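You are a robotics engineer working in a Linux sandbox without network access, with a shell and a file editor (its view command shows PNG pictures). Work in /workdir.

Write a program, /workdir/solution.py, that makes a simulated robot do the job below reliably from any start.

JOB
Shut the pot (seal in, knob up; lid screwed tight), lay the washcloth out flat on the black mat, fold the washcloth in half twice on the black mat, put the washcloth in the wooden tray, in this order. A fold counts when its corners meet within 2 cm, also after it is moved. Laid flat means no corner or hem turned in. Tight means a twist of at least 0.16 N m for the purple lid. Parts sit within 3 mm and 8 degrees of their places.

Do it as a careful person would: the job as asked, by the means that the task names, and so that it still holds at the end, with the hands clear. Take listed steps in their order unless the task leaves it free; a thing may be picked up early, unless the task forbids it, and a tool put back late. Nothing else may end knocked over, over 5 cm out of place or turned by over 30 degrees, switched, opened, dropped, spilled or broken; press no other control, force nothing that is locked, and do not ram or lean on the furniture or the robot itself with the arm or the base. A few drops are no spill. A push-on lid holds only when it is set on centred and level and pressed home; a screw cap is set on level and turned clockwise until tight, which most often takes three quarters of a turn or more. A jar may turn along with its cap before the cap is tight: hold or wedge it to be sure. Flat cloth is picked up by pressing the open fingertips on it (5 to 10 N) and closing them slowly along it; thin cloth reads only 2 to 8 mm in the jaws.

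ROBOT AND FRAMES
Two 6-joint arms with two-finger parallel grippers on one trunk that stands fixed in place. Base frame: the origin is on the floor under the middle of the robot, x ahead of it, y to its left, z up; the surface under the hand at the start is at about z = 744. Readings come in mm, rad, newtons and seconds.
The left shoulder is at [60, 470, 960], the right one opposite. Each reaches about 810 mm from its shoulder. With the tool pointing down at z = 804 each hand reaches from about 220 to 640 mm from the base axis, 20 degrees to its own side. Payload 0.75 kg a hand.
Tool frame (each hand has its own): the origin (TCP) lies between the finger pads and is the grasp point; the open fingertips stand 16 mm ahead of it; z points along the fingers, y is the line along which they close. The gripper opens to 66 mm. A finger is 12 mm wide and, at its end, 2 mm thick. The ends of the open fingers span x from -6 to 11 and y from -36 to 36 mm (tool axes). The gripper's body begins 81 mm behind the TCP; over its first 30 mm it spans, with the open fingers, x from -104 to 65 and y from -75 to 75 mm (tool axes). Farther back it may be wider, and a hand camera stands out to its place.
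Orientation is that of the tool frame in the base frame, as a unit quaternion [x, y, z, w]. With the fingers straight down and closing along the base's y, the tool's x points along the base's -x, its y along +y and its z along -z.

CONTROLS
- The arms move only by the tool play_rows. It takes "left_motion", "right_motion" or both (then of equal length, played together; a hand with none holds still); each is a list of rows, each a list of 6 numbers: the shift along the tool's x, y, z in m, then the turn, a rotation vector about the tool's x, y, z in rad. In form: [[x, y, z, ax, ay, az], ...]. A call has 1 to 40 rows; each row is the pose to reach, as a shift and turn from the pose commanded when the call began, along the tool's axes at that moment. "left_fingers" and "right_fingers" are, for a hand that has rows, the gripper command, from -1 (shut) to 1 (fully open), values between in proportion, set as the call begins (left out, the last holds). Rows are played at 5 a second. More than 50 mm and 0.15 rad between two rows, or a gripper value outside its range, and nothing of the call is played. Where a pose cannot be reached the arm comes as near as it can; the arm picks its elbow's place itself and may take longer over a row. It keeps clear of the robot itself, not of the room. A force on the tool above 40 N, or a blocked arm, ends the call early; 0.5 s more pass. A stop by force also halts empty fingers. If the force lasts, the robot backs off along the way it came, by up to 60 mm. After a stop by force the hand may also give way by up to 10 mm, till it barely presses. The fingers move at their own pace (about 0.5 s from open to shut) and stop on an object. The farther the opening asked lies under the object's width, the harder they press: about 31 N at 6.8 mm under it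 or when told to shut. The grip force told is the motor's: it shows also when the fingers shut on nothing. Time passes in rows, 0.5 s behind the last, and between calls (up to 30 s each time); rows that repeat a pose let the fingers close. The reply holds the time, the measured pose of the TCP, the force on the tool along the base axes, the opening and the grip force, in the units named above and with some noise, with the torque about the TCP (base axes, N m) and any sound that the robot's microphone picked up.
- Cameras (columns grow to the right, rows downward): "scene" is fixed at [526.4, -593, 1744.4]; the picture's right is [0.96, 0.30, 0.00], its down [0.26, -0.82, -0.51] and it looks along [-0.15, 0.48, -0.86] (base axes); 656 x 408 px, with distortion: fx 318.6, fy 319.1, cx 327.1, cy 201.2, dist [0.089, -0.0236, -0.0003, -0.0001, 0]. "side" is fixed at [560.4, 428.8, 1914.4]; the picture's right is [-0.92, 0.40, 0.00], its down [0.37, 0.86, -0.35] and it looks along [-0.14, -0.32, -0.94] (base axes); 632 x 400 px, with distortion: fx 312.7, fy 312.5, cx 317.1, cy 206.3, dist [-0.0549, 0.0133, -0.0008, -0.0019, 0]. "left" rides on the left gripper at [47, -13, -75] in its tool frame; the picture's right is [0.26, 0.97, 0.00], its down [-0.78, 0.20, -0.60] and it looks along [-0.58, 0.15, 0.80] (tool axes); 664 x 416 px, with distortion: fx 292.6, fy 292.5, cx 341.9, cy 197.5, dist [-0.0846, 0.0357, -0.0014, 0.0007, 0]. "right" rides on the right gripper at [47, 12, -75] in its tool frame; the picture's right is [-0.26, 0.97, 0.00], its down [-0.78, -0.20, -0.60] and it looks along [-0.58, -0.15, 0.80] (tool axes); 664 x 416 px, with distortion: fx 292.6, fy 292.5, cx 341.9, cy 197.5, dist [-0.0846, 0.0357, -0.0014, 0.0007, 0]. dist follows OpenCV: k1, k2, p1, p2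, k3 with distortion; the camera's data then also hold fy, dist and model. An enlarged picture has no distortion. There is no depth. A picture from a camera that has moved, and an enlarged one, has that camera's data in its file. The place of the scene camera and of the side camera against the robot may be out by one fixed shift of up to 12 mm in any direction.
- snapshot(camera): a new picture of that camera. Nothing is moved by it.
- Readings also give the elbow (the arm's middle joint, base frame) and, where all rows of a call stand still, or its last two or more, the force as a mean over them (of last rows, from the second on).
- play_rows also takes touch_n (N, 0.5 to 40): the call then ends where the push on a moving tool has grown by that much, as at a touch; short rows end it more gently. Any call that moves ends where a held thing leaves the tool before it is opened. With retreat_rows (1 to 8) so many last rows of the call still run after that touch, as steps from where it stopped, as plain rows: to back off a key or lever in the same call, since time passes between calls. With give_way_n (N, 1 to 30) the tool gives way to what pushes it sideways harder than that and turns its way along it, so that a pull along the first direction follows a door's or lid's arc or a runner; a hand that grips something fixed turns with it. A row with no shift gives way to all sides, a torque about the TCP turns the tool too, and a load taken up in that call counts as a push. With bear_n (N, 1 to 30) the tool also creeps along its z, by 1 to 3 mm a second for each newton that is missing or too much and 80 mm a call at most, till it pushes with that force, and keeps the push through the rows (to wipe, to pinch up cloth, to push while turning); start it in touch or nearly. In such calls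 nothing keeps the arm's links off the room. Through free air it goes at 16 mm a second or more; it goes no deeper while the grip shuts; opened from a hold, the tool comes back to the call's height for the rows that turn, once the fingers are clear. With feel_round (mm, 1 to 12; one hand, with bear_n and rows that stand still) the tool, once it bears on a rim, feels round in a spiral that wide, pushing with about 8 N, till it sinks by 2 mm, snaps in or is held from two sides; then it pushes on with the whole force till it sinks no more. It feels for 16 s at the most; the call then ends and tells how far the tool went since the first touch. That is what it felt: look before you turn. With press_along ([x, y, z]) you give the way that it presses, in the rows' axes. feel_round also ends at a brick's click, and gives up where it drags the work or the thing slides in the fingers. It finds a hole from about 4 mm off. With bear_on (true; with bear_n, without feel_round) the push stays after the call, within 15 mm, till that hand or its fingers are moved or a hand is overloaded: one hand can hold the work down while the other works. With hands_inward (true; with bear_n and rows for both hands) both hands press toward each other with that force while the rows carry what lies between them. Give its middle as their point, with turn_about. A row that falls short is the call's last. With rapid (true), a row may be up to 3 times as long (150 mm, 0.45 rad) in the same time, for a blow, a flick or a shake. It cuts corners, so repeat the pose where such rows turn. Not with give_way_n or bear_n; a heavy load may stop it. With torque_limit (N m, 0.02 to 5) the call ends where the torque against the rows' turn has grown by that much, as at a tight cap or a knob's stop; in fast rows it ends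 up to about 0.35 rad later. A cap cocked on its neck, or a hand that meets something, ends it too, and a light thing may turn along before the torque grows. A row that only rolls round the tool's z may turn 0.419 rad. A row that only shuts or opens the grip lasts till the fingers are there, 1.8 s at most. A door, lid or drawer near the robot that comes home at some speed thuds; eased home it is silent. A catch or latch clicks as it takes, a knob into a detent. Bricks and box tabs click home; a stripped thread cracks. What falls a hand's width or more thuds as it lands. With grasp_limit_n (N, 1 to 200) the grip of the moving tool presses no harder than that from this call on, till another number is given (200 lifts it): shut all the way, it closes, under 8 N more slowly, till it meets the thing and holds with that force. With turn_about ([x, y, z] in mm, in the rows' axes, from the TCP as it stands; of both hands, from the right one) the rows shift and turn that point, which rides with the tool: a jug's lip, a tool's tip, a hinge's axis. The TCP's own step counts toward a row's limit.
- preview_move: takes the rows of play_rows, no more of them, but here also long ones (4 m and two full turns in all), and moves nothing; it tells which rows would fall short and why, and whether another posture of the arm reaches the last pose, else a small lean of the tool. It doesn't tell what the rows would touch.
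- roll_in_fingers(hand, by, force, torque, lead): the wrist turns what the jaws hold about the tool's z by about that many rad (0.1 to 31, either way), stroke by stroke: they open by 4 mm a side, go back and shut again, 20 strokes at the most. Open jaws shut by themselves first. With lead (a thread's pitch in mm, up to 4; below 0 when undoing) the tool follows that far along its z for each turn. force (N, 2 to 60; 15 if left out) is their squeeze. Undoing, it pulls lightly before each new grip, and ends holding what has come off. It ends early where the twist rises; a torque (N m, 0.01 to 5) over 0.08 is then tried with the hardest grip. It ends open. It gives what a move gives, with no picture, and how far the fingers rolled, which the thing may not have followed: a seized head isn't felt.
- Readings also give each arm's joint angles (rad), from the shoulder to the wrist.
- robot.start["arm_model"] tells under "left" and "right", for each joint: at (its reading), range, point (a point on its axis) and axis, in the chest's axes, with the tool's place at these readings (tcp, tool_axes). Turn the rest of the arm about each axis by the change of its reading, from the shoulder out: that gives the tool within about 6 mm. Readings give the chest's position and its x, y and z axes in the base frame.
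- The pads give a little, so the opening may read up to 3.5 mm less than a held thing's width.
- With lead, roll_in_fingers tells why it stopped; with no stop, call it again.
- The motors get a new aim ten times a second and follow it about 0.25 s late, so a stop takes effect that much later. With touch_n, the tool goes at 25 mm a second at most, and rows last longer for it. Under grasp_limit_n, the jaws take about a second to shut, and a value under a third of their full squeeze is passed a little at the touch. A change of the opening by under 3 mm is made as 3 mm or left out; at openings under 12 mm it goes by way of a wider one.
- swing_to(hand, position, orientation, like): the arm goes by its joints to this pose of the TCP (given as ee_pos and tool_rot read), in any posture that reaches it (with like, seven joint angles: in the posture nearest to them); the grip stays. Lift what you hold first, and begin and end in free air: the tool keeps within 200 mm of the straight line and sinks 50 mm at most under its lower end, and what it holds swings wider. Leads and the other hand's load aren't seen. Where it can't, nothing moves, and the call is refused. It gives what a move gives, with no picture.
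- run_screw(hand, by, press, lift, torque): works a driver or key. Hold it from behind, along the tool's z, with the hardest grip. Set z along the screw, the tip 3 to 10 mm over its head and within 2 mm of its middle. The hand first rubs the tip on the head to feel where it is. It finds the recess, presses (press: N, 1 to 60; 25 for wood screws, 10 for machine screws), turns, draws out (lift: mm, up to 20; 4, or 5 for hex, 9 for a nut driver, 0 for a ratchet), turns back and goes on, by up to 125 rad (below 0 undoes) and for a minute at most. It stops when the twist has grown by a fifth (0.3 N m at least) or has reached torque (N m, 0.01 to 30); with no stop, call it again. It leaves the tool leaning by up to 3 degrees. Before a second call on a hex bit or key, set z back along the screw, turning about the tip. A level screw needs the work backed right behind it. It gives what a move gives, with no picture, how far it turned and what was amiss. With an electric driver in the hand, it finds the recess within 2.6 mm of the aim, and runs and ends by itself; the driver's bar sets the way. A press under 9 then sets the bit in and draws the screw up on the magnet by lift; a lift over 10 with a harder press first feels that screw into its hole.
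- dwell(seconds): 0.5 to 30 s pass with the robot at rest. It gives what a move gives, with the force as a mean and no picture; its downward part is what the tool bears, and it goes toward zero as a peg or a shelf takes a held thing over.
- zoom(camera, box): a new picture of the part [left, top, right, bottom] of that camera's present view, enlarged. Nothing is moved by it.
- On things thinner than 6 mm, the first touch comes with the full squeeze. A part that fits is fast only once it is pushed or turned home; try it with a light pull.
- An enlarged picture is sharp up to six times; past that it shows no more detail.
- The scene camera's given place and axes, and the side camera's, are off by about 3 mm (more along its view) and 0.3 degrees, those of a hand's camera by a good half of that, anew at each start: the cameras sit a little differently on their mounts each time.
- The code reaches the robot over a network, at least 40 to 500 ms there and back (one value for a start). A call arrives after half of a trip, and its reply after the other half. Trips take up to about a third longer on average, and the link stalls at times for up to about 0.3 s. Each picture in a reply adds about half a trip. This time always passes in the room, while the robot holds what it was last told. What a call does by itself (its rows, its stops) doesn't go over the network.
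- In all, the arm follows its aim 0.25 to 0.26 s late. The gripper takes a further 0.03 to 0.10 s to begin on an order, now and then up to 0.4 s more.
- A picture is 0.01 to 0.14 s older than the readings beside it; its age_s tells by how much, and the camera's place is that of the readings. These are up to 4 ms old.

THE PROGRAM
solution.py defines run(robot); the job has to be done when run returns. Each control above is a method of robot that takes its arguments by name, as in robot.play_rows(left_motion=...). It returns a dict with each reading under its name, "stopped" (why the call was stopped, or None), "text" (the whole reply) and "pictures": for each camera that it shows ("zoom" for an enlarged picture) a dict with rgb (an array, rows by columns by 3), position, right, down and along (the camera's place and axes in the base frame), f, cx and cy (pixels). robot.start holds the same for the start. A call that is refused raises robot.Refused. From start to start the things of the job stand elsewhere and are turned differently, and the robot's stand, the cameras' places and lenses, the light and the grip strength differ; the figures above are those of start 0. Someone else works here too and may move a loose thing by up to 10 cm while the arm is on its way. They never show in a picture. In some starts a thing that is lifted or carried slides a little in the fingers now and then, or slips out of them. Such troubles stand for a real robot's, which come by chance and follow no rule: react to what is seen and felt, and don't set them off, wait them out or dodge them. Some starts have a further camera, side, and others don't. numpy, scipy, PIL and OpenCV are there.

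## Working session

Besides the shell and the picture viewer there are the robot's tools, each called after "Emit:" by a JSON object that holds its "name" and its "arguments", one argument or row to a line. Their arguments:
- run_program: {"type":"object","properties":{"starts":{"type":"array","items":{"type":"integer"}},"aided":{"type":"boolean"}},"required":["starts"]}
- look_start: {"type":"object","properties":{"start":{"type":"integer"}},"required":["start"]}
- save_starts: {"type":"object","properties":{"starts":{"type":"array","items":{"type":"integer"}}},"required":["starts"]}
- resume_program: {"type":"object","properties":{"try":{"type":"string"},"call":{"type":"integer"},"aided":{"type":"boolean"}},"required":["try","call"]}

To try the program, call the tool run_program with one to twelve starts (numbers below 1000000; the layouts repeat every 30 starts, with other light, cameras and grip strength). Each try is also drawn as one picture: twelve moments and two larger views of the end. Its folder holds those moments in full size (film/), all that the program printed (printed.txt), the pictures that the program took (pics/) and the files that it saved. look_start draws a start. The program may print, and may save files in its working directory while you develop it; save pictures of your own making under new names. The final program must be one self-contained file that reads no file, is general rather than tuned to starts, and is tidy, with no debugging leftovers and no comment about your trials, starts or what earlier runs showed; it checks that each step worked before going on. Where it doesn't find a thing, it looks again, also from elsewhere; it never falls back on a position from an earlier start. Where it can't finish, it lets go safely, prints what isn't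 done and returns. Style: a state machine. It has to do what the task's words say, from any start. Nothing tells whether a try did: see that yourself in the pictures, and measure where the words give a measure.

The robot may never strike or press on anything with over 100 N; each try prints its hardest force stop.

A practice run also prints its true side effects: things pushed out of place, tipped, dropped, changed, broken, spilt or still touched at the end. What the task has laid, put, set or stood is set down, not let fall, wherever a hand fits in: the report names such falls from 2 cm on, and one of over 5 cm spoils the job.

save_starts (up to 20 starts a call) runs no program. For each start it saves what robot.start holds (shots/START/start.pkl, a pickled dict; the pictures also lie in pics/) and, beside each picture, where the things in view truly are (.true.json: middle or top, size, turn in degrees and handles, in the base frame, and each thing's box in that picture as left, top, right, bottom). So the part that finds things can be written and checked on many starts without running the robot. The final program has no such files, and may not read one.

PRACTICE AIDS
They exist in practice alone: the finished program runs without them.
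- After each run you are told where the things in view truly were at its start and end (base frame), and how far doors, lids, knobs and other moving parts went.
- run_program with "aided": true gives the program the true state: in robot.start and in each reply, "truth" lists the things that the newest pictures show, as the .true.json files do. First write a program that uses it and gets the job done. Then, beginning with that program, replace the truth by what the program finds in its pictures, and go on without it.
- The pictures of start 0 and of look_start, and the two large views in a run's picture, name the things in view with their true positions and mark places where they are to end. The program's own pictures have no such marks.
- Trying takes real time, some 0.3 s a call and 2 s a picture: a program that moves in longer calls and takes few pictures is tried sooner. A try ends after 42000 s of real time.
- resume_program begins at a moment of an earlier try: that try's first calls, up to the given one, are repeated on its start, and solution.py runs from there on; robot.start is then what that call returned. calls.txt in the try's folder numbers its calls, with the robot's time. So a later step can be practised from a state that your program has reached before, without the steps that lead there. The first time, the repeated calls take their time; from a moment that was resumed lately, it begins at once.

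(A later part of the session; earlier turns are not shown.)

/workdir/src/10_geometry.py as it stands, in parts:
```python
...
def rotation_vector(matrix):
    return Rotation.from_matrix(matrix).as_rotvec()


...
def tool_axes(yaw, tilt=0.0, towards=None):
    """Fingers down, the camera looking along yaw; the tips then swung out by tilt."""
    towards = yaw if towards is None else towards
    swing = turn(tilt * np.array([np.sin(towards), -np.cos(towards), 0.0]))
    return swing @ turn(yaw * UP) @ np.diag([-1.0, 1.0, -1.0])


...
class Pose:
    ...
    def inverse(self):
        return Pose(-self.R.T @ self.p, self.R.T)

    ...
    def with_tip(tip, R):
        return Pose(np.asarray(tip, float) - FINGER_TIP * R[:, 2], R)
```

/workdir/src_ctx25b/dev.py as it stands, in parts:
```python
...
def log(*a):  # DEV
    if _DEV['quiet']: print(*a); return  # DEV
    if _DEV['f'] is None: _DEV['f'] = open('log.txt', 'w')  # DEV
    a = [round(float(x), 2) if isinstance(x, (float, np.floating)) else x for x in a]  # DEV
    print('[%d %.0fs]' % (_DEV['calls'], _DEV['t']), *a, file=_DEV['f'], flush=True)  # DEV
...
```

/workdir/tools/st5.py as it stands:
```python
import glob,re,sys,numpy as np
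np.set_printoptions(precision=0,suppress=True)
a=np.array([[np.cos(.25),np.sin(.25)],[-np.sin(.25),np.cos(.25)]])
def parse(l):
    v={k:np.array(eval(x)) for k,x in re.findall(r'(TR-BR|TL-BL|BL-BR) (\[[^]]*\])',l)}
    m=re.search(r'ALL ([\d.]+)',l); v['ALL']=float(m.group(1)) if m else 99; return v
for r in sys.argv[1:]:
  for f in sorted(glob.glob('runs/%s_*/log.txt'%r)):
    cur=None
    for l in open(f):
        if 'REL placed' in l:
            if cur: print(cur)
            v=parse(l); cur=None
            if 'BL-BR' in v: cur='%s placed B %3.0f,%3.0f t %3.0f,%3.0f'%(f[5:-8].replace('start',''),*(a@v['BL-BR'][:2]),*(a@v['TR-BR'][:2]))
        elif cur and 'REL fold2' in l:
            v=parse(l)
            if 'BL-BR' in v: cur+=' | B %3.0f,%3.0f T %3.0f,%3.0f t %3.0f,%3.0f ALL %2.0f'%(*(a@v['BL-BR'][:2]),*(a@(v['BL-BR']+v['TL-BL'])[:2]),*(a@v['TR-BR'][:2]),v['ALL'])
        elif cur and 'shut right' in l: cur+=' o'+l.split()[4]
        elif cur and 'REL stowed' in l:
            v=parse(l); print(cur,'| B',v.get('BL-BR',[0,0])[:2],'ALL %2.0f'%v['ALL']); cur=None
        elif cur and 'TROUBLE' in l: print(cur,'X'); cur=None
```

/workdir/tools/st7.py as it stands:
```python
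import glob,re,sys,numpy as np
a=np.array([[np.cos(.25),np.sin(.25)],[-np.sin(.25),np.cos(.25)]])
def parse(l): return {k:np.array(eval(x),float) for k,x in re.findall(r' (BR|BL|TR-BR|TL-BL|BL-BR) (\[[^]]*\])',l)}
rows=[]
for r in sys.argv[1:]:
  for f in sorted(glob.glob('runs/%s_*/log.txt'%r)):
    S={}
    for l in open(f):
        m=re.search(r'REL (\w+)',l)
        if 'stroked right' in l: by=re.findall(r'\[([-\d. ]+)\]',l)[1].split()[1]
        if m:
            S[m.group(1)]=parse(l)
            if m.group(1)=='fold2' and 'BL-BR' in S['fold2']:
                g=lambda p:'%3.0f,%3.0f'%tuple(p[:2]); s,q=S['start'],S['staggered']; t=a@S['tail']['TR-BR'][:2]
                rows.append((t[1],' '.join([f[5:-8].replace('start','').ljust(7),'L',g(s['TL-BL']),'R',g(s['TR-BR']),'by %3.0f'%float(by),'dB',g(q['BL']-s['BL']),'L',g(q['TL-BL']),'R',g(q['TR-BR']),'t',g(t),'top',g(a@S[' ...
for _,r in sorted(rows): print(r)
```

Emit:
{"name": "run_program", "arguments": {
  "starts": [153,154,155,156,157,158,159,160,161,162,163,164],
  "aided": true
}}

```text
start 153: the program ran to its end; ended at 466 s after 300 calls; force stops 0; side effects: none; picture: runs/224_start153/film.png
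truly, at the start (base frame, mm): body butter pot middle [446.0, 355.0, 766.0], turned 69.0 degrees; white seal middle [415.0, 537.0, 746.0], turned -52.0 degrees; purple lid middle [506.0, 480.0, 751.0], turned 1.0 degrees; washcloth middle [615.0, 383.0, 757.0], its own corners [[627.0, 353.0, 745.0], [673.0, 286.0, 741.0], [543.0, 415.0, 745.0], [616.0, 528.0, 743.0]], 33% lying open; black mat top [590.0, 0.0, 744.0], turned -90.0 degrees; cloth tray top [541.0, -382.0, 746.0], turned -90.0 degrees
truly, at the end (base frame, mm): body butter pot middle [432.0, 357.0, 766.0], turned 52.0 degrees; white seal middle [431.0, 357.0, 792.0], turned -96.0 degrees; purple lid middle [432.0, 357.0, 793.0], turned -76.0 degrees; washcloth middle [506.0, -391.0, 750.0], its own corners [[576.0, -319.0, 750.0], [566.0, -316.0, 748.0], [573.0, -323.0, 747.0], [578.0, -319.0, 751.0]], 25% lying open; black mat top [590.0, 0.0, 744.0], turned -90.0 degrees; cloth tray top [541.0, -382.0, 746.0], turned -90.0 degrees; wooden tray middle [541.0, -382.0, 754.0], turned -90.0 degrees
Done.

start 154: the program ran to its end; ended at 950 s after 538 calls; force stops 0; side effects: none; picture: runs/224_start154/film.png
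truly, at the start (base frame, mm): body butter pot middle [427.0, 305.0, 766.0], turned -95.0 degrees; white seal middle [426.0, 435.0, 746.0], turned -159.0 degrees; purple lid middle [394.0, 519.0, 750.0], turned 163.0 degrees; washcloth middle [620.0, 347.0, 768.0], its own corners [[623.0, 352.0, 741.0], [646.0, 258.0, 741.0], [559.0, 393.0, 741.0], [629.0, 464.0, 743.0]], 22% lying open; black mat top [540.0, 0.0, 744.0], turned -90.0 degrees; cloth tray top [533.0, -401.0, 746.0], turned -90.0 degrees
truly, at the end (base frame, mm): body butter pot middle [419.0, 304.0, 766.0], turned -105.0 degrees; white seal middle [418.0, 305.0, 792.0], turned 172.0 degrees; purple lid middle [419.0, 304.0, 793.0], turned 1.0 degrees; washcloth middle [487.0, -411.0, 750.0], its own corners [[557.0, -342.0, 749.0], [559.0, -347.0, 748.0], [563.0, -352.0, 747.0], [556.0, -341.0, 752.0]], 26% lying open; black mat top [540.0, 0.0, 744.0], turned -90.0 degrees; cloth tray top [533.0, -401.0, 746.0], turned -90.0 degrees; wooden tray middle [533.0, -401.0, 754.0], turned -90.0 degrees
set_lid_on: the lid did not go over the neck
trail: from close by the cloth does not look as it did
fold_twice: the corners of the strip's tail do not meet
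Done.

start 155: the program ran to its end; ended at 1130 s after 654 calls; force stops 0; side effects: none; picture: runs/224_start155/film.png
truly, at the start (base frame, mm): body butter pot middle [383.0, 323.0, 766.0], turned -111.0 degrees; white seal middle [490.0, 379.0, 746.0], turned 61.0 degrees; purple lid middle [498.0, 569.0, 750.0], turned 11.0 degrees; washcloth middle [660.0, 394.0, 758.0], its own corners [[692.0, 398.0, 742.0], [715.0, 313.0, 741.0], [614.0, 452.0, 741.0], [624.0, 523.0, 741.0]], 30% lying open; black mat top [590.0, 50.0, 744.0], turned -90.0 degrees; cloth tray top [661.0, -351.0, 746.0], turned -107.0 degrees
truly, at the end (base frame, mm): body butter pot middle [380.0, 324.0, 766.0], turned -120.0 degrees; white seal middle [380.0, 324.0, 792.0], turned 40.0 degrees; purple lid middle [380.0, 324.0, 793.0], turned -20.0 degrees; washcloth middle [604.0, -338.0, 750.0], its own corners [[684.0, -291.0, 747.0], [690.0, -283.0, 750.0], [688.0, -283.0, 747.0], [680.0, -279.0, 748.0]], 27% lying open; black mat top [590.0, 50.0, 744.0], turned -90.0 degrees; cloth tray top [661.0, -351.0, 746.0], turned -107.0 degrees
fold_twice: the corners of the strip's tail do not meet
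stretch: the cloth is out of reach
Done.

start 156: the program ran to its end; ended at 612 s after 343 calls; force stops 0; side effects: none; picture: runs/224_start156/film.png
truly, at the start (base frame, mm): body butter pot middle [339.0, 287.0, 766.0], turned 37.0 degrees; white seal middle [325.0, 370.0, 746.0], turned 32.0 degrees; purple lid middle [331.0, 462.0, 750.0], turned 60.0 degrees; washcloth middle [572.0, 396.0, 761.0], its own corners [[605.0, 395.0, 743.0], [622.0, 312.0, 747.0], [533.0, 378.0, 741.0], [511.0, 536.0, 752.0]], 26% lying open; black mat top [490.0, 0.0, 744.0], turned -90.0 degrees; cloth tray top [465.0, -400.0, 746.0], turned -85.0 degrees
truly, at the end (base frame, mm): body butter pot middle [331.0, 290.0, 766.0], turned 27.0 degrees; white seal middle [331.0, 290.0, 792.0], turned 10.0 degrees; purple lid middle [331.0, 290.0, 793.0], turned -56.0 degrees; washcloth middle [472.0, -407.0, 751.0], its own corners [[533.0, -330.0, 751.0], [536.0, -328.0, 752.0], [545.0, -342.0, 747.0], [530.0, -328.0, 749.0]], 26% lying open; black mat top [490.0, 0.0, 744.0], turned -90.0 degrees; cloth tray top [465.0, -400.0, 746.0], turned -85.0 degrees; wooden tray middle [465.0, -400.0, 754.0], turned -85.0 degrees
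Done.

start 157: the program ran to its end; ended at 1442 s after 826 calls; force stops 0; side effects: none; picture: runs/224_start157/film.png
truly, at the start (base frame, mm): body butter pot middle [422.0, 302.0, 766.0], turned -172.0 degrees; white seal middle [412.0, 432.0, 746.0], turned -110.0 degrees; purple lid middle [326.0, 456.0, 750.0], turned -59.0 degrees; washcloth middle [626.0, 393.0, 762.0], its own corners [[640.0, 384.0, 741.0], [700.0, 321.0, 742.0], [533.0, 406.0, 741.0], [582.0, 519.0, 743.0]], 29% lying open; black mat top [540.0, 0.0, 744.0], turned -90.0 degrees; cloth tray top [548.0, -353.0, 746.0], turned -89.0 degrees
truly, at the end (base frame, mm): body butter pot middle [416.0, 293.0, 766.0], turned 151.0 degrees; white seal middle [416.0, 294.0, 792.0], turned -165.0 degrees; purple lid middle [416.0, 293.0, 793.0], turned 158.0 degrees; washcloth middle [501.0, -361.0, 750.0], its own corners [[571.0, -293.0, 748.0], [574.0, -296.0, 747.0], [568.0, -293.0, 766.0], [569.0, -290.0, 748.0]], 26% lying open; black mat top [540.0, 0.0, 744.0], turned -90.0 degrees; cloth tray top [548.0, -353.0, 746.0], turned -89.0 degrees; wooden tray middle [548.0, -353.0, 754.0], turned -89.0 degrees
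fold_twice: the second fold is not neat
lay: the cloth slipped or the hand was stopped
fold_twice: the corners of the strip's tail do not meet
stretch: the cloth is out of reach
Done.

start 158: the program ran to its end; ended at 618 s after 382 calls; force stops 0; side effects: none; picture: runs/224_start158/film.png
truly, at the start (base frame, mm): body butter pot middle [383.0, 267.0, 766.0], turned -100.0 degrees; white seal middle [280.0, 385.0, 746.0], turned -117.0 degrees; purple lid middle [347.0, 530.0, 750.0], turned -71.0 degrees; washcloth middle [474.0, 393.0, 758.0], its own corners [[512.0, 395.0, 743.0], [551.0, 297.0, 748.0], [422.0, 443.0, 741.0], [424.0, 530.0, 748.0]], 29% lying open; black mat top [440.0, 0.0, 744.0], turned -90.0 degrees; cloth tray top [482.0, -371.0, 746.0], turned -93.0 degrees
truly, at the end (base frame, mm): body butter pot middle [374.0, 266.0, 766.0], turned -138.0 degrees; white seal middle [374.0, 267.0, 792.0], turned -167.0 degrees; purple lid middle [374.0, 266.0, 793.0], turned -132.0 degrees; washcloth middle [438.0, -368.0, 750.0], its own corners [[518.0, -317.0, 747.0], [518.0, -306.0, 750.0], [517.0, -308.0, 749.0], [515.0, -313.0, 748.0]], 26% lying open; black mat top [440.0, 0.0, 744.0], turned -90.0 degrees; cloth tray top [482.0, -371.0, 746.0], turned -93.0 degrees; wooden tray middle [482.0, -371.0, 754.0], turned -93.0 degrees
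press_seal: the seal is not home
fold_once: the first fold is not neat
Done.

start 159: the program ran to its end; ended at 1816 s after 862 calls; force stops 0; side effects: none; picture: runs/224_start159/film.png
truly, at the start (base frame, mm): body butter pot middle [306.0, 319.0, 766.0], turned -93.0 degrees; white seal middle [394.0, 351.0, 746.0], turned 6.0 degrees; purple lid middle [368.0, 487.0, 750.0], turned 169.0 degrees; washcloth middle [550.0, 413.0, 762.0], its own corners [[563.0, 410.0, 741.0], [593.0, 322.0, 746.0], [496.0, 465.0, 741.0], [568.0, 547.0, 744.0]], 24% lying open; black mat top [490.0, 50.0, 744.0], turned -90.0 degrees; cloth tray top [534.0, -301.0, 746.0], turned -90.0 degrees
truly, at the end (base frame, mm): body butter pot middle [303.0, 317.0, 766.0], turned -112.0 degrees; white seal middle [302.0, 318.0, 792.0], turned -25.0 degrees; purple lid middle [303.0, 317.0, 793.0], turned 42.0 degrees; washcloth middle [470.0, -310.0, 752.0], its own corners [[524.0, -238.0, 749.0], [516.0, -224.0, 751.0], [515.0, -216.0, 748.0], [500.0, -218.0, 754.0]], 26% lying open; black mat top [490.0, 50.0, 744.0], turned -90.0 degrees; cloth tray top [534.0, -301.0, 746.0], turned -90.0 degrees; wooden tray middle [534.0, -301.0, 754.0], turned -90.0 degrees
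stretch: the cloth slipped or the hand was stopped
fold_twice: the corners of the strip's tail do not meet
lay: the cloth slipped or the hand was stopped
judge_cloth: the cloth is out of reach
judge_cloth: the cloth is out of reach
stretch: from close by the cloth does not look as it did
Done.

start 160: the program ran to its end; ended at 446 s after 283 calls; force stops 0; side effects: none; picture: runs/224_start160/film.png
truly, at the start (base frame, mm): body butter pot middle [437.0, 290.0, 766.0], turned 108.0 degrees; white seal middle [360.0, 431.0, 746.0], turned 111.0 degrees; purple lid middle [353.0, 353.0, 750.0], turned -166.0 degrees; washcloth middle [593.0, 368.0, 759.0], its own corners [[661.0, 384.0, 741.0], [662.0, 288.0, 741.0], [516.0, 400.0, 742.0], [549.0, 497.0, 741.0]], 30% lying open; black mat top [540.0, 0.0, 744.0], turned -90.0 degrees; cloth tray top [615.0, -400.0, 746.0], turned -83.0 degrees
truly, at the end (base frame, mm): body butter pot middle [429.0, 288.0, 766.0], turned 62.0 degrees; white seal middle [429.0, 288.0, 792.0], turned 82.0 degrees; purple lid middle [429.0, 288.0, 793.0], turned 71.0 degrees; washcloth middle [569.0, -416.0, 750.0], its own corners [[632.0, -344.0, 748.0], [634.0, -339.0, 750.0], [633.0, -337.0, 752.0], [634.0, -348.0, 747.0]], 26% lying open; black mat top [540.0, 0.0, 744.0], turned -90.0 degrees; cloth tray top [615.0, -400.0, 746.0], turned -83.0 degrees; wooden tray middle [615.0, -400.0, 754.0], turned -83.0 degrees
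Done.

start 161: the program ran to its end; ended at 132 s after 83 calls; force stops 0; side effects: none; picture: runs/224_start161/film.png
truly, at the start (base frame, mm): body butter pot middle [298.0, 301.0, 766.0], turned -161.0 degrees; white seal middle [233.0, 428.0, 746.0], turned 97.0 degrees; purple lid middle [333.0, 467.0, 750.0], turned -138.0 degrees; washcloth middle [534.0, 377.0, 756.0], its own corners [[569.0, 379.0, 746.0], [573.0, 287.0, 741.0], [475.0, 414.0, 741.0], [500.0, 529.0, 744.0]], 29% lying open; black mat top [440.0, 0.0, 744.0], turned -90.0 degrees; cloth tray top [498.0, -369.0, 746.0], turned -84.0 degrees
truly, at the end (base frame, mm): body butter pot middle [298.0, 301.0, 766.0], turned -161.0 degrees; white seal middle [233.0, 428.0, 746.0], turned 97.0 degrees; purple lid middle [333.0, 467.0, 750.0], turned -138.0 degrees; washcloth middle [534.0, 377.0, 756.0], its own corners [[569.0, 379.0, 746.0], [573.0, 287.0, 741.0], [475.0, 414.0, 741.0], [500.0, 529.0, 744.0]], 29% lying open; black mat top [440.0, 0.0, 744.0], turned -90.0 degrees; cloth tray top [498.0, -369.0, 746.0], turned -84.0 degrees; wooden tray middle [498.0, -369.0, 754.0], turned -84.0 degrees
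insert_seal: the fingers came down on something
insert_seal: the fingers came down on something
insert_seal: the fingers came down on something
insert_seal: the fingers came down on something
insert_seal: the fingers came down on something
Not done: shut the pot; lay the washcloth flat; fold the washcloth twice; put the washcloth in the tray

start 162: the program ran to its end; ended at 859 s after 416 calls; force stops 0; side effects: none; picture: runs/224_start162/film.png
truly, at the start (base frame, mm): body butter pot middle [391.0, 278.0, 766.0], turned 90.0 degrees; white seal middle [386.0, 436.0, 746.0], turned -82.0 degrees; purple lid middle [470.0, 508.0, 750.0], turned -61.0 degrees; washcloth middle [575.0, 325.0, 755.0], its own corners [[622.0, 330.0, 745.0], [620.0, 247.0, 741.0], [535.0, 310.0, 741.0], [547.0, 486.0, 742.0]], 36% lying open; black mat top [540.0, 0.0, 744.0], turned -90.0 degrees; cloth tray top [584.0, -380.0, 746.0], turned -85.0 degrees
truly, at the end (base frame, mm): body butter pot middle [384.0, 280.0, 766.0], turned 78.0 degrees; white seal middle [384.0, 281.0, 792.0], turned -121.0 degrees; purple lid middle [384.0, 280.0, 793.0], turned 163.0 degrees; washcloth middle [537.0, -391.0, 751.0], its own corners [[592.0, -307.0, 750.0], [593.0, -309.0, 753.0], [599.0, -315.0, 747.0], [581.0, -306.0, 752.0]], 26% lying open; black mat top [540.0, 0.0, 744.0], turned -90.0 degrees; cloth tray top [584.0, -380.0, 746.0], turned -85.0 degrees; wooden tray middle [584.0, -380.0, 754.0], turned -85.0 degrees
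lay: the cloth slipped or the hand was stopped
Done.

start 163: the program ran to its end; ended at 454 s after 291 calls; force stops 0; side effects: none; picture: runs/224_start163/film.png
truly, at the start (base frame, mm): body butter pot middle [354.0, 429.0, 766.0], turned 7.0 degrees; white seal middle [268.0, 482.0, 746.0], turned -109.0 degrees; purple lid middle [355.0, 527.0, 750.0], turned 66.0 degrees; washcloth middle [579.0, 408.0, 762.0], its own corners [[604.0, 407.0, 741.0], [662.0, 328.0, 750.0], [494.0, 432.0, 742.0], [527.0, 527.0, 741.0]], 29% lying open; black mat top [490.0, 50.0, 744.0], turned -90.0 degrees; cloth tray top [493.0, -357.0, 746.0], turned -98.0 degrees
truly, at the end (base frame, mm): body butter pot middle [394.0, 458.0, 766.0], turned -6.0 degrees; white seal middle [394.0, 458.0, 792.0], turned -144.0 degrees; purple lid middle [394.0, 458.0, 793.0], turned -69.0 degrees; washcloth middle [446.0, -360.0, 750.0], its own corners [[525.0, -302.0, 749.0], [525.0, -311.0, 747.0], [526.0, -298.0, 753.0], [526.0, -297.0, 750.0]], 26% lying open; black mat top [490.0, 50.0, 744.0], turned -90.0 degrees; cloth tray top [493.0, -357.0, 746.0], turned -98.0 degrees; wooden tray middle [493.0, -357.0, 754.0], turned -98.0 degrees
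Done.

start 164: the program ran to its end; ended at 565 s after 322 calls; force stops 0; side effects: none; picture: runs/224_start164/film.png
truly, at the start (base frame, mm): body butter pot middle [339.0, 327.0, 766.0], turned -68.0 degrees; white seal middle [357.0, 444.0, 746.0], turned 83.0 degrees; purple lid middle [335.0, 545.0, 750.0], turned -18.0 degrees; washcloth middle [546.0, 432.0, 762.0], its own corners [[562.0, 430.0, 741.0], [601.0, 344.0, 741.0], [467.0, 466.0, 741.0], [480.0, 557.0, 742.0]], 26% lying open; black mat top [490.0, 50.0, 744.0], turned -90.0 degrees; cloth tray top [463.0, -355.0, 746.0], turned -90.0 degrees; wooden tray middle [463.0, -355.0, 754.0], turned -90.0 degrees
truly, at the end (base frame, mm): body butter pot middle [330.0, 334.0, 766.0], turned -86.0 degrees; white seal middle [329.0, 334.0, 792.0], turned 43.0 degrees; purple lid middle [330.0, 334.0, 793.0], turned -157.0 degrees; washcloth middle [414.0, -364.0, 750.0], its own corners [[486.0, -292.0, 748.0], [481.0, -299.0, 747.0], [477.0, -292.0, 748.0], [484.0, -289.0, 747.0]], 25% lying open; black mat top [490.0, 50.0, 744.0], turned -90.0 degrees; cloth tray top [463.0, -355.0, 746.0], turned -90.0 degrees; wooden tray middle [463.0, -355.0, 754.0], turned -90.0 degrees
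Done.
```

```bash
cd /workdir; python3 tools/st5.py 224; python3 tools/st7.py 224; python3 tools/fl.py tray 224; python3 tools/fl.py mat 224; sed -n 1,40p runs/224_start161/log.txt | cut -c1-260
```

```text
224_153 placed B   2, -8 t  -4,  3 | B   9, -2 T   4,  3 t  -4,  3 ALL 14 o4.3 | B [5 4] ALL 13
224_154 placed B  -3, -5 t  -4,  3 | B  -1,  4 T  -2,  8 t  -5,  4 ALL  8 o4.9 | B [-7 11] ALL 14
224_155 placed B  -1, -9 t  -7,  2 | B   6, -5 T   2, -1 t  -7,  2 ALL 16 o4.1 | B [6 8] ALL 13
224_156 placed B -14,  3 t  -9,  9 | B  -9, 10 T -13, 10 t -15, 14 ALL 21 o3.2 | B [-9 14] ALL 21
224_157 placed B   1,-15 t   1,  1 | B   4,-10 T  -1,  0 t  -0,  2 ALL 15 X
224_157 placed B  -9,-11 t  -4,  4 | B  -5, -6 T  -5,  4 t  -4,  4 ALL 23 o3.8 | B [-6  3] ALL 20
224_158 placed B  -4, -4 t  -5,  4 | B   0,  5 T  -2,  7 t  -5,  4 ALL  8 o4.5 | B [ 0 11] ALL 11
224_159 placed B   1, -8 t -13,  3 | B   5, -2 T   4,  1 t -13,  3 ALL 18 o2.0 o2.2 o2.8 | B [-8 14] ALL 32
224_160 placed B  -6,  6 t  -2,  7 | B  -2, 14 T  -1, 12 t  -2,  7 ALL 15 o5.8 | B [-1 11] ALL 12
224_162 placed B  -5,  1 t -11, 12 | B   0,  5 T   0,  4 t -13, 14 ALL 19 o4.2 | B [-6  6] ALL 21
224_163 placed B -11,  6 t  -4,  9 | B  -3, 13 T  -5, 15 t  -4, 10 ALL 16 o4.0 | B [ 1 13] ALL 14
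224_164 placed B   6,-11 t  -5,  5 | B   7,  1 T   2, 10 t  -5,  6 ALL 12 o4.5 | B [5 7] ALL 10
224_157 L  -3,  4 R   0,  5 by  -7 dB   5,-19 L  -8, 23 R   0,  5 t   1,  1 top  -5, 10
224_155 L  -3, -2 R  -5,  0 by  -7 dB   3,-15 L  -6, 13 R  -5, -1 t  -7,  2 top  -4,  3
224_154 L  -5,  2 R  -4,  2 by  -7 dB   1,-14 L  -6, 16 R  -4,  2 t  -4,  2 top  -1,  3
224_153 L  -1,  0 R  -3,  0 by  -6 dB   5,-19 L  -6, 19 R  -2, -1 t  -4,  3 top  -5,  5
224_159 L  -3,  4 R  -1,  4 by  -7 dB   1,-18 L  -4, 22 R  -1,  4 t -13,  3 top  -0,  3
224_157 L  -1,  4 R  -3, -3 by  -8 dB   3,-16 L  -5, 20 R  -1, -4 t  -4,  4 top  -0, 10
224_158 L  -2,  2 R  -5, -2 by  -8 dB   7,-20 L  -9, 22 R  -5, -2 t  -5,  4 top  -3,  2
224_164 L  -2,  6 R  -2, -2 by  -9 dB   5,-19 L  -7, 25 R  -1, -3 t  -5,  5 top  -5,  9
224_160 L  -6, -3 R  -3, -3 by  -6 dB   4,-16 L -10, 13 R  -2, -4 t  -2,  7 top   0, -2
224_156 L  -4, -3 R  -5, -2 by  -6 dB   7,-14 L -11, 11 R  -5, -3 t  -9,  9 top  -4,  0
224_163 L  -4,  1 R  -1, -2 by  -6 dB   7,-17 L -11, 19 R   0, -2 t  -4,  9 top  -2,  1
224_162 L  -5,  4 R  -3,  0 by  -5 dB   5,-15 L -10, 19 R  -3,  0 t -11, 12 top  -0, -1
224_153 293 sides [ 9. -2. -6. -4.] fill 0.992 gaps [ 3. 11.  2.  1.] slip 6 | ALL 13 
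224_154 531 sides [ 0.  0. -0. -1.] fill 0.983 gaps [7. 1. 4. 4.] slip 4 | ALL 14 
224_155 647 sides [ 5. -1. -3. -2.] fill 0.986 gaps [4. 8. 4. 3.] slip 7 | ALL 13 
224_156 336 sides [ 0. -1. -4. -0.] fill 0.976 gaps [8. 5. 3. 2.] slip 9 | ALL 21 
224_157 819 sides [-4. -6. -3. -3.] fill 0.975 gaps [3. 1. 2. 4.] slip 3 | ALL 20 
224_158 375 sides [ 1. -2. -1.  0.] fill 1.000 gaps [5. 4. 4. 2.] slip 6 | ALL 11 
224_159 855 sides [ -3. -15.  -9.   3.] fill 1.005 gaps [6. 6. 2. 4.] slip 8 | ALL 32 
224_160 276 sides [ 0. -0. -6.  3.] fill 0.986 gaps [5. 3. 2. 3.] slip 6 | ALL 12 
224_162 409 sides [ 0.  2. -6.  2.] fill 0.993 gaps [7. 4. 4. 2.] slip 8 | ALL 21 
224_163 284 sides [2. 3. 1. 2.] fill 0.973 gaps [3. 3. 5. 6.] slip 5 | ALL 14 
224_164 315 sides [ 5. -3. -1. -1.] fill 0.970 gaps [6. 5. 3. 3.] slip 3 | ALL 10 
224_153 262 sides [  9. -15.   5.   0.] fill 0.981 gaps [8. 3. 1. 2.]  | ALL 14 
224_154 500 sides [-3. -8.  2. -5.] fill 0.995 gaps [5. 2. 2. 2.]  | ALL 8 
224_155 616 sides [ 9. -6.  4.  4.] fill 0.980 gaps [7. 7. 2. 3.]  | ALL 16 
224_156 305 sides [-3.  1.  0.  0.] fill 0.968 gaps [11.  1.  3.  1.]  | ALL 21 
224_157 247 sides [ 3.  1. -0. -2.] fill 1.002 gaps [4. 2. 1. 4.]  | ALL 15 X
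224_157 788 sides [-3. -3.  5.  0.] fill 0.994 gaps [3. 1. 2. 6.]  | ALL 23 
224_158 344 sides [ 1. -4. -1. -2.] fill 0.984 gaps [4. 2. 2. 2.]  | ALL 7 
224_159 806 sides [  4. -20.   2.  -5.] fill 0.995 gaps [4. 3. 1. 2.]  | ALL 18 
224_160 245 sides [-2. -7. -1. -6.] fill 1.015 gaps [1. 2. 3. 2.]  | ALL 15 
224_162 378 sides [ 1. -9.  0. -2.] fill 0.998 gaps [9. 2. 4. 0.]  | ALL 19 
224_163 253 sides [-4. -6.  3.  1.] fill 0.993 gaps [6. 5. 4. 2.]  | ALL 16 
224_164 284 sides [ 4. -5.  2.  0.] fill 0.993 gaps [6. 4. 3. 2.]  | ALL 12 
[0 0s] STATE survey 1
[0 0s] mat [445.2  -3.1] -0.23 off [ 5.2 -3.1  0. ]
[18 23s] calibrate left 569 569 0.14 [-0.8  0.7 -0.6  1.9 -0.  -0.9 -0.1 -0.4 -0.1] [ 1.1  1.7 -1.4  3.8  0.8] [-0.2 -0.2  0. ] [ 0.2 -1.2  1.8]
[18 23s] calibrate right 584 584 0.15 [ 0.3  0.6 -0.5 -1.8 -1.1  0.2 -0.2 -0.2 -0.1] [-6.2 -3.4  2.2  1.7  1.4] [ 0.1 -0.1 -0. ] [ 1.2  0.8 -0.1]
[20 28s] walls [309. 650.]
[20 28s] STATE look_into_pot 1
[20 28s]   T  pot [298.0, 301.0, 766.0] yaw -161.0 tilt 0 [740.0, 792.0]
[20 28s]   T seal [233.0, 428.0, 746.0] yaw 97.0 tilt 0 [740.0, 752.0]
[20 28s]   T  lid [333.0, 467.0, 750.0] yaw -138.0 tilt 0 [740.0, 761.0]
[22 31s] spot pot [303.8 301.8 740. ]
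[22 31s] grip yaw -34.61 tilt 0.0 cost 0.27
[24 35s] measure pot [304.1 300.8 740. ] 0.62 1.0
[24 35s] STATE insert_seal 1
[25 37s] checkpoint 025_insert_seal
[25 37s] spot seal [238.3 430.8 740. ]
[25 37s] grip yaw -12.45 tilt 0.0 cost 0.0
[27 42s] measure seal [239.  429.8 739. ] 0.85 0.99
[28 44s]    told: {'left hand out of reach, approached as far as the arm can': "row 2 (row 2: the arm would meet the robot's body; short by 5.0 mm and 0.0 rad)"}
[29 45s]    told: {'left hand out of reach, approached as far as the arm can': "row 1 (row 1: the arm would meet the robot's body; short by 13.0 mm and 0.017 rad)"}
[29 45s]    settle [  0.4   0.1 -29.1] [-0.4  0.1 -0.1]
[29 45s] TROUBLE insert_seal the fingers came down on something
[30 45s] cloth [[574, 376, 2], [578, 284, -3], [480, 411, -3], [505, 526, 0]] open 0.29 top 48.0 pairs 118 all 253
[33 50s] STATE look_into_pot 2
[33 50s]   T  pot [298.0, 301.0, 766.0] yaw -161.0 tilt 0 [740.0, 792.0]
[33 50s]   T seal [233.0, 428.0, 746.0] yaw 97.0 tilt 0 [740.0, 752.0]
[33 50s]   T  lid [333.0, 467.0, 750.0] yaw -138.0 tilt 0 [740.0, 761.0]
[33 50s] grip yaw -34.74 tilt 0.0 cost 0.0
[35 53s] measure pot [304.3 301.  740. ] 0.64 1.0
[35 53s] STATE insert_seal 2
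[36 55s] checkpoint 036_insert_seal
[36 55s] spot seal [238.3 430.8 740. ]
[36 55s] grip yaw -12.45 tilt 0.0 cost 0.0
[37 59s]    told: {'left hand out of reach, approached as far as the arm can': "row 10 (row 10: the arm would meet the robot's body; short by 5.0 mm and 0.0 rad)"}
[38 59s] measure seal [238.5 429.8 739.5] 0.84 0.99
[39 61s]    told: {'left hand out of reach, approached as far as the arm can': "row 1 (row 1: the arm would meet the robot's body; short by 9.0 mm and 0.017 rad)"}
[40 62s]    told: {'left hand out of reach, approached as far as the arm can': "row 1 (row 1: the arm would meet the robot's body; short by 11.0 mm and 0.017 rad)"}
[40 62s]    settle [  0.3   0.6 -33.4] [ 0.  -0.   0.4]
[40 62s] TROUBLE insert_seal the fingers came down on something
[44 68s] STATE look_into_pot 3
[44 68s]   T  pot [298.0, 301.0, 766.0] yaw -161.0 tilt 0 [740.0, 792.0]
```

```bash
cd /workdir && cat > exp/y1.py <<'E'
def experiment(job):
    rig = job.rig; arm = rig.left; robot = rig.robot
    import re
    def ok(pose):
        rows = []
        high = Pose([330, pose.p[1], 900], pose.R)
        far = Pose([330, pose.p[1], pose.p[2]], pose.R)
        for p in (high, far, pose):
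            row = arm.reading.inverse() @ p; rows.append(np.r_[row.p / 1000, rotation_vector(row.R)].tolist())
        r = robot.preview_move(left_motion=rows)
        return r['text']
    for y in (430, 280):
        for z in (744, 790, 845):
            for yaw, tilt in ((0, 0), (0, -.15), (-45, 0), (45, 0), (-90, 0), (90, 0), (-135, 0)):
                if y == 280 and yaw not in (0, -45): continue
                pose = Pose.with_tip([190, y, z], tool_axes(np.radians(yaw), tilt, 0.0))
                t = ok(pose); body = pose.p + arm.BODY @ pose.R.T
                log(y, z, yaw, tilt, 'body x', body[:, 0].min(), t[:230].replace('\n', ' '))
E
./mk '' exp/y1.py
```

```text
(no output)
```

Emit:
{"name": "run_program", "arguments": {
  "starts": [161],
  "aided": true
}}

```text
start 161: the program ran to its end; ended at 11 s after 30 calls; force stops 0; side effects: none; picture: runs/225_start161/film.png
truly, at the start (base frame, mm): body butter pot middle [298.0, 301.0, 766.0], turned -161.0 degrees; white seal middle [233.0, 428.0, 746.0], turned 97.0 degrees; purple lid middle [333.0, 467.0, 750.0], turned -138.0 degrees; washcloth middle [534.0, 377.0, 756.0], its own corners [[569.0, 379.0, 746.0], [573.0, 287.0, 741.0], [475.0, 414.0, 741.0], [500.0, 529.0, 744.0]], 29% lying open; black mat top [440.0, 0.0, 744.0], turned -90.0 degrees; cloth tray top [498.0, -369.0, 746.0], turned -84.0 degrees
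truly, at the end (base frame, mm): body butter pot middle [298.0, 301.0, 766.0], turned -161.0 degrees; white seal middle [233.0, 428.0, 746.0], turned 97.0 degrees; purple lid middle [333.0, 467.0, 750.0], turned -138.0 degrees; washcloth middle [534.0, 377.0, 756.0], its own corners [[569.0, 379.0, 746.0], [573.0, 287.0, 741.0], [475.0, 414.0, 741.0], [500.0, 529.0, 744.0]], 29% lying open; black mat top [440.0, 0.0, 744.0], turned -90.0 degrees; cloth tray top [498.0, -369.0, 746.0], turned -84.0 degrees
```

```bash
cd /workdir && cat runs/225_*/log.txt | cut -c1-260; grep -l "robot's body" runs/1[6-9]*/log.txt runs/2*/log.txt | tr '\n' ' '
```

```text
[0 0s] 430 744 0 0 body x 125.0 left hand would fall short: row 3 (row 3: the arm would meet the robot's body; short by 42.0 mm and 0.0 rad; no clear posture reaches the last pose from here; it does with the tool turned by [0.0, 0.524, 0.0] rad about the base 
[0 0s] 430 744 0 -0.15 body x 140.23 left hand would fall short: row 3 (row 3: the arm would meet the robot's body; short by 22.0 mm and 0.0 rad; no clear posture reaches the last pose from here; it does with the tool turned by [0.0, 0.262, 0.0] rad about the 
[0 0s] 430 744 -45 0 body x 115.75 left hand would fall short: row 3 (row 3: the arm would meet the robot's body; short by 47.0 mm and 0.0 rad; no clear posture reaches the last pose from here)
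[0 0s] 430 744 45 0 body x 115.75 left hand would fall short: row 3 (row 3: the arm would meet the robot's body; short by 47.0 mm and 0.0 rad; no clear posture reaches the last pose from here)
[0 0s] 430 744 -90 0 body x 115.0 left hand would fall short: row 3 (row 3: the arm would meet the robot's body; short by 53.0 mm and 0.0 rad; no clear posture reaches the last pose from here)
[0 0s] 430 744 90 0 body x 115.0 left hand would fall short: row 3 (row 3: the arm would meet the robot's body; short by 53.0 mm and 0.0 rad; no clear posture reaches the last pose from here)
[0 0s] 430 744 -135 0 body x 91.71 left hand would fall short: row 3 (row 3: the arm would meet the robot's body; short by 47.0 mm and 0.0 rad; no clear posture reaches the last pose from here)
[0 0s] 430 790 0 0 body x 125.0 left hand would fall short: row 3 (row 3: the arm would meet the robot's body; short by 27.0 mm and 0.0 rad; no clear posture reaches the last pose from here; it does with the tool turned by [0.0, 0.262, 0.0] rad about the base 
[0 0s] 430 790 0 -0.15 body x 140.23 left hand would fall short: row 3 (row 3: the arm would meet the robot's body; short by 8.0 mm and 0.0 rad; no clear posture reaches the last pose from here; it does with the tool turned by [-0.175, 0.192, 0.017] rad about 
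[0 0s] 430 790 -45 0 body x 115.75 left hand would fall short: row 3 (row 3: the arm would meet the robot's body; short by 35.0 mm and 0.0 rad; no clear posture reaches the last pose from here)
[0 0s] 430 790 45 0 body x 115.75 left hand would fall short: row 3 (row 3: the arm would meet the robot's body; short by 36.0 mm and 0.0 rad; no clear posture reaches the last pose from here)
[0 0s] 430 790 -90 0 body x 115.0 left hand would fall short: row 3 (row 3: the arm would meet the robot's body; short by 47.0 mm and 0.0 rad; no clear posture reaches the last pose from here)
[0 0s] 430 790 90 0 body x 115.0 left hand would fall short: row 3 (row 3: the arm would meet the robot's body; short by 48.0 mm and 0.0 rad; no clear posture reaches the last pose from here)
[0 0s] 430 790 -135 0 body x 91.71 left hand would fall short: row 3 (row 3: the arm would meet the robot's body; short by 36.0 mm and 0.0 rad; no clear posture reaches the last pose from here)
[0 0s] 430 845 0 0 body x 125.0 every row is in reach
[0 0s] 430 845 0 -0.15 body x 140.23 every row is in reach
[0 0s] 430 845 -45 0 body x 115.75 left hand would fall short: row 3 (row 3: the arm would meet the robot's body; short by 7.0 mm and 0.0 rad; no clear posture reaches the last pose from here)
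[0 0s] 430 845 45 0 body x 115.75 left hand would fall short: row 3 (row 3: the arm would meet the robot's body; short by 17.0 mm and 0.0 rad; no clear posture reaches the last pose from here)
[0 0s] 430 845 -90 0 body x 115.0 left hand would fall short: row 3 (row 3: the arm would meet the robot's body; short by 22.0 mm and 0.0 rad; no clear posture reaches the last pose from here)
[0 0s] 430 845 90 0 body x 115.0 left hand would fall short: row 3 (row 3: the arm would meet the robot's body; short by 21.0 mm and 0.0 rad; no clear posture reaches the last pose from here)
[0 0s] 430 845 -135 0 body x 91.71 left hand would fall short: row 3 (row 3: the arm would meet the robot's body; short by 17.0 mm and 0.0 rad; no clear posture reaches the last pose from here)
[0 0s] 280 744 0 0 body x 125.0 left hand would fall short: row 3 (row 3: the arm would meet the robot's body; short by 42.0 mm and 0.0 rad; no clear posture reaches the last pose from here; it does with the tool turned by [0.0, 0.262, 0.0] rad about the base 
[0 0s] 280 744 0 -0.15 body x 140.23 every row is in reach
[0 0s] 280 744 -45 0 body x 115.75 left hand would fall short: row 3 (row 3: the arm would meet the robot's body; short by 47.0 mm and 0.0 rad; no clear posture reaches the last pose from here)
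[0 0s] 280 790 0 0 body x 125.0 every row is in reach
[0 0s] 280 790 0 -0.15 body x 140.23 every row is in reach
[0 0s] 280 790 -45 0 body x 115.75 left hand would fall short: row 3 (row 3: the arm would meet the robot's body; short by 35.0 mm and 0.0 rad; no clear posture reaches the last pose from here)
[0 0s] 280 845 0 0 body x 125.0 every row is in reach
[0 0s] 280 845 0 -0.15 body x 140.23 every row is in reach
[0 0s] 280 845 -45 0 body x 115.75 every row is in reach
[0 0s] real seconds 8.73
runs/176_start26/log.txt runs/224_start161/log.txt runs/225_start161/log.txt 
```

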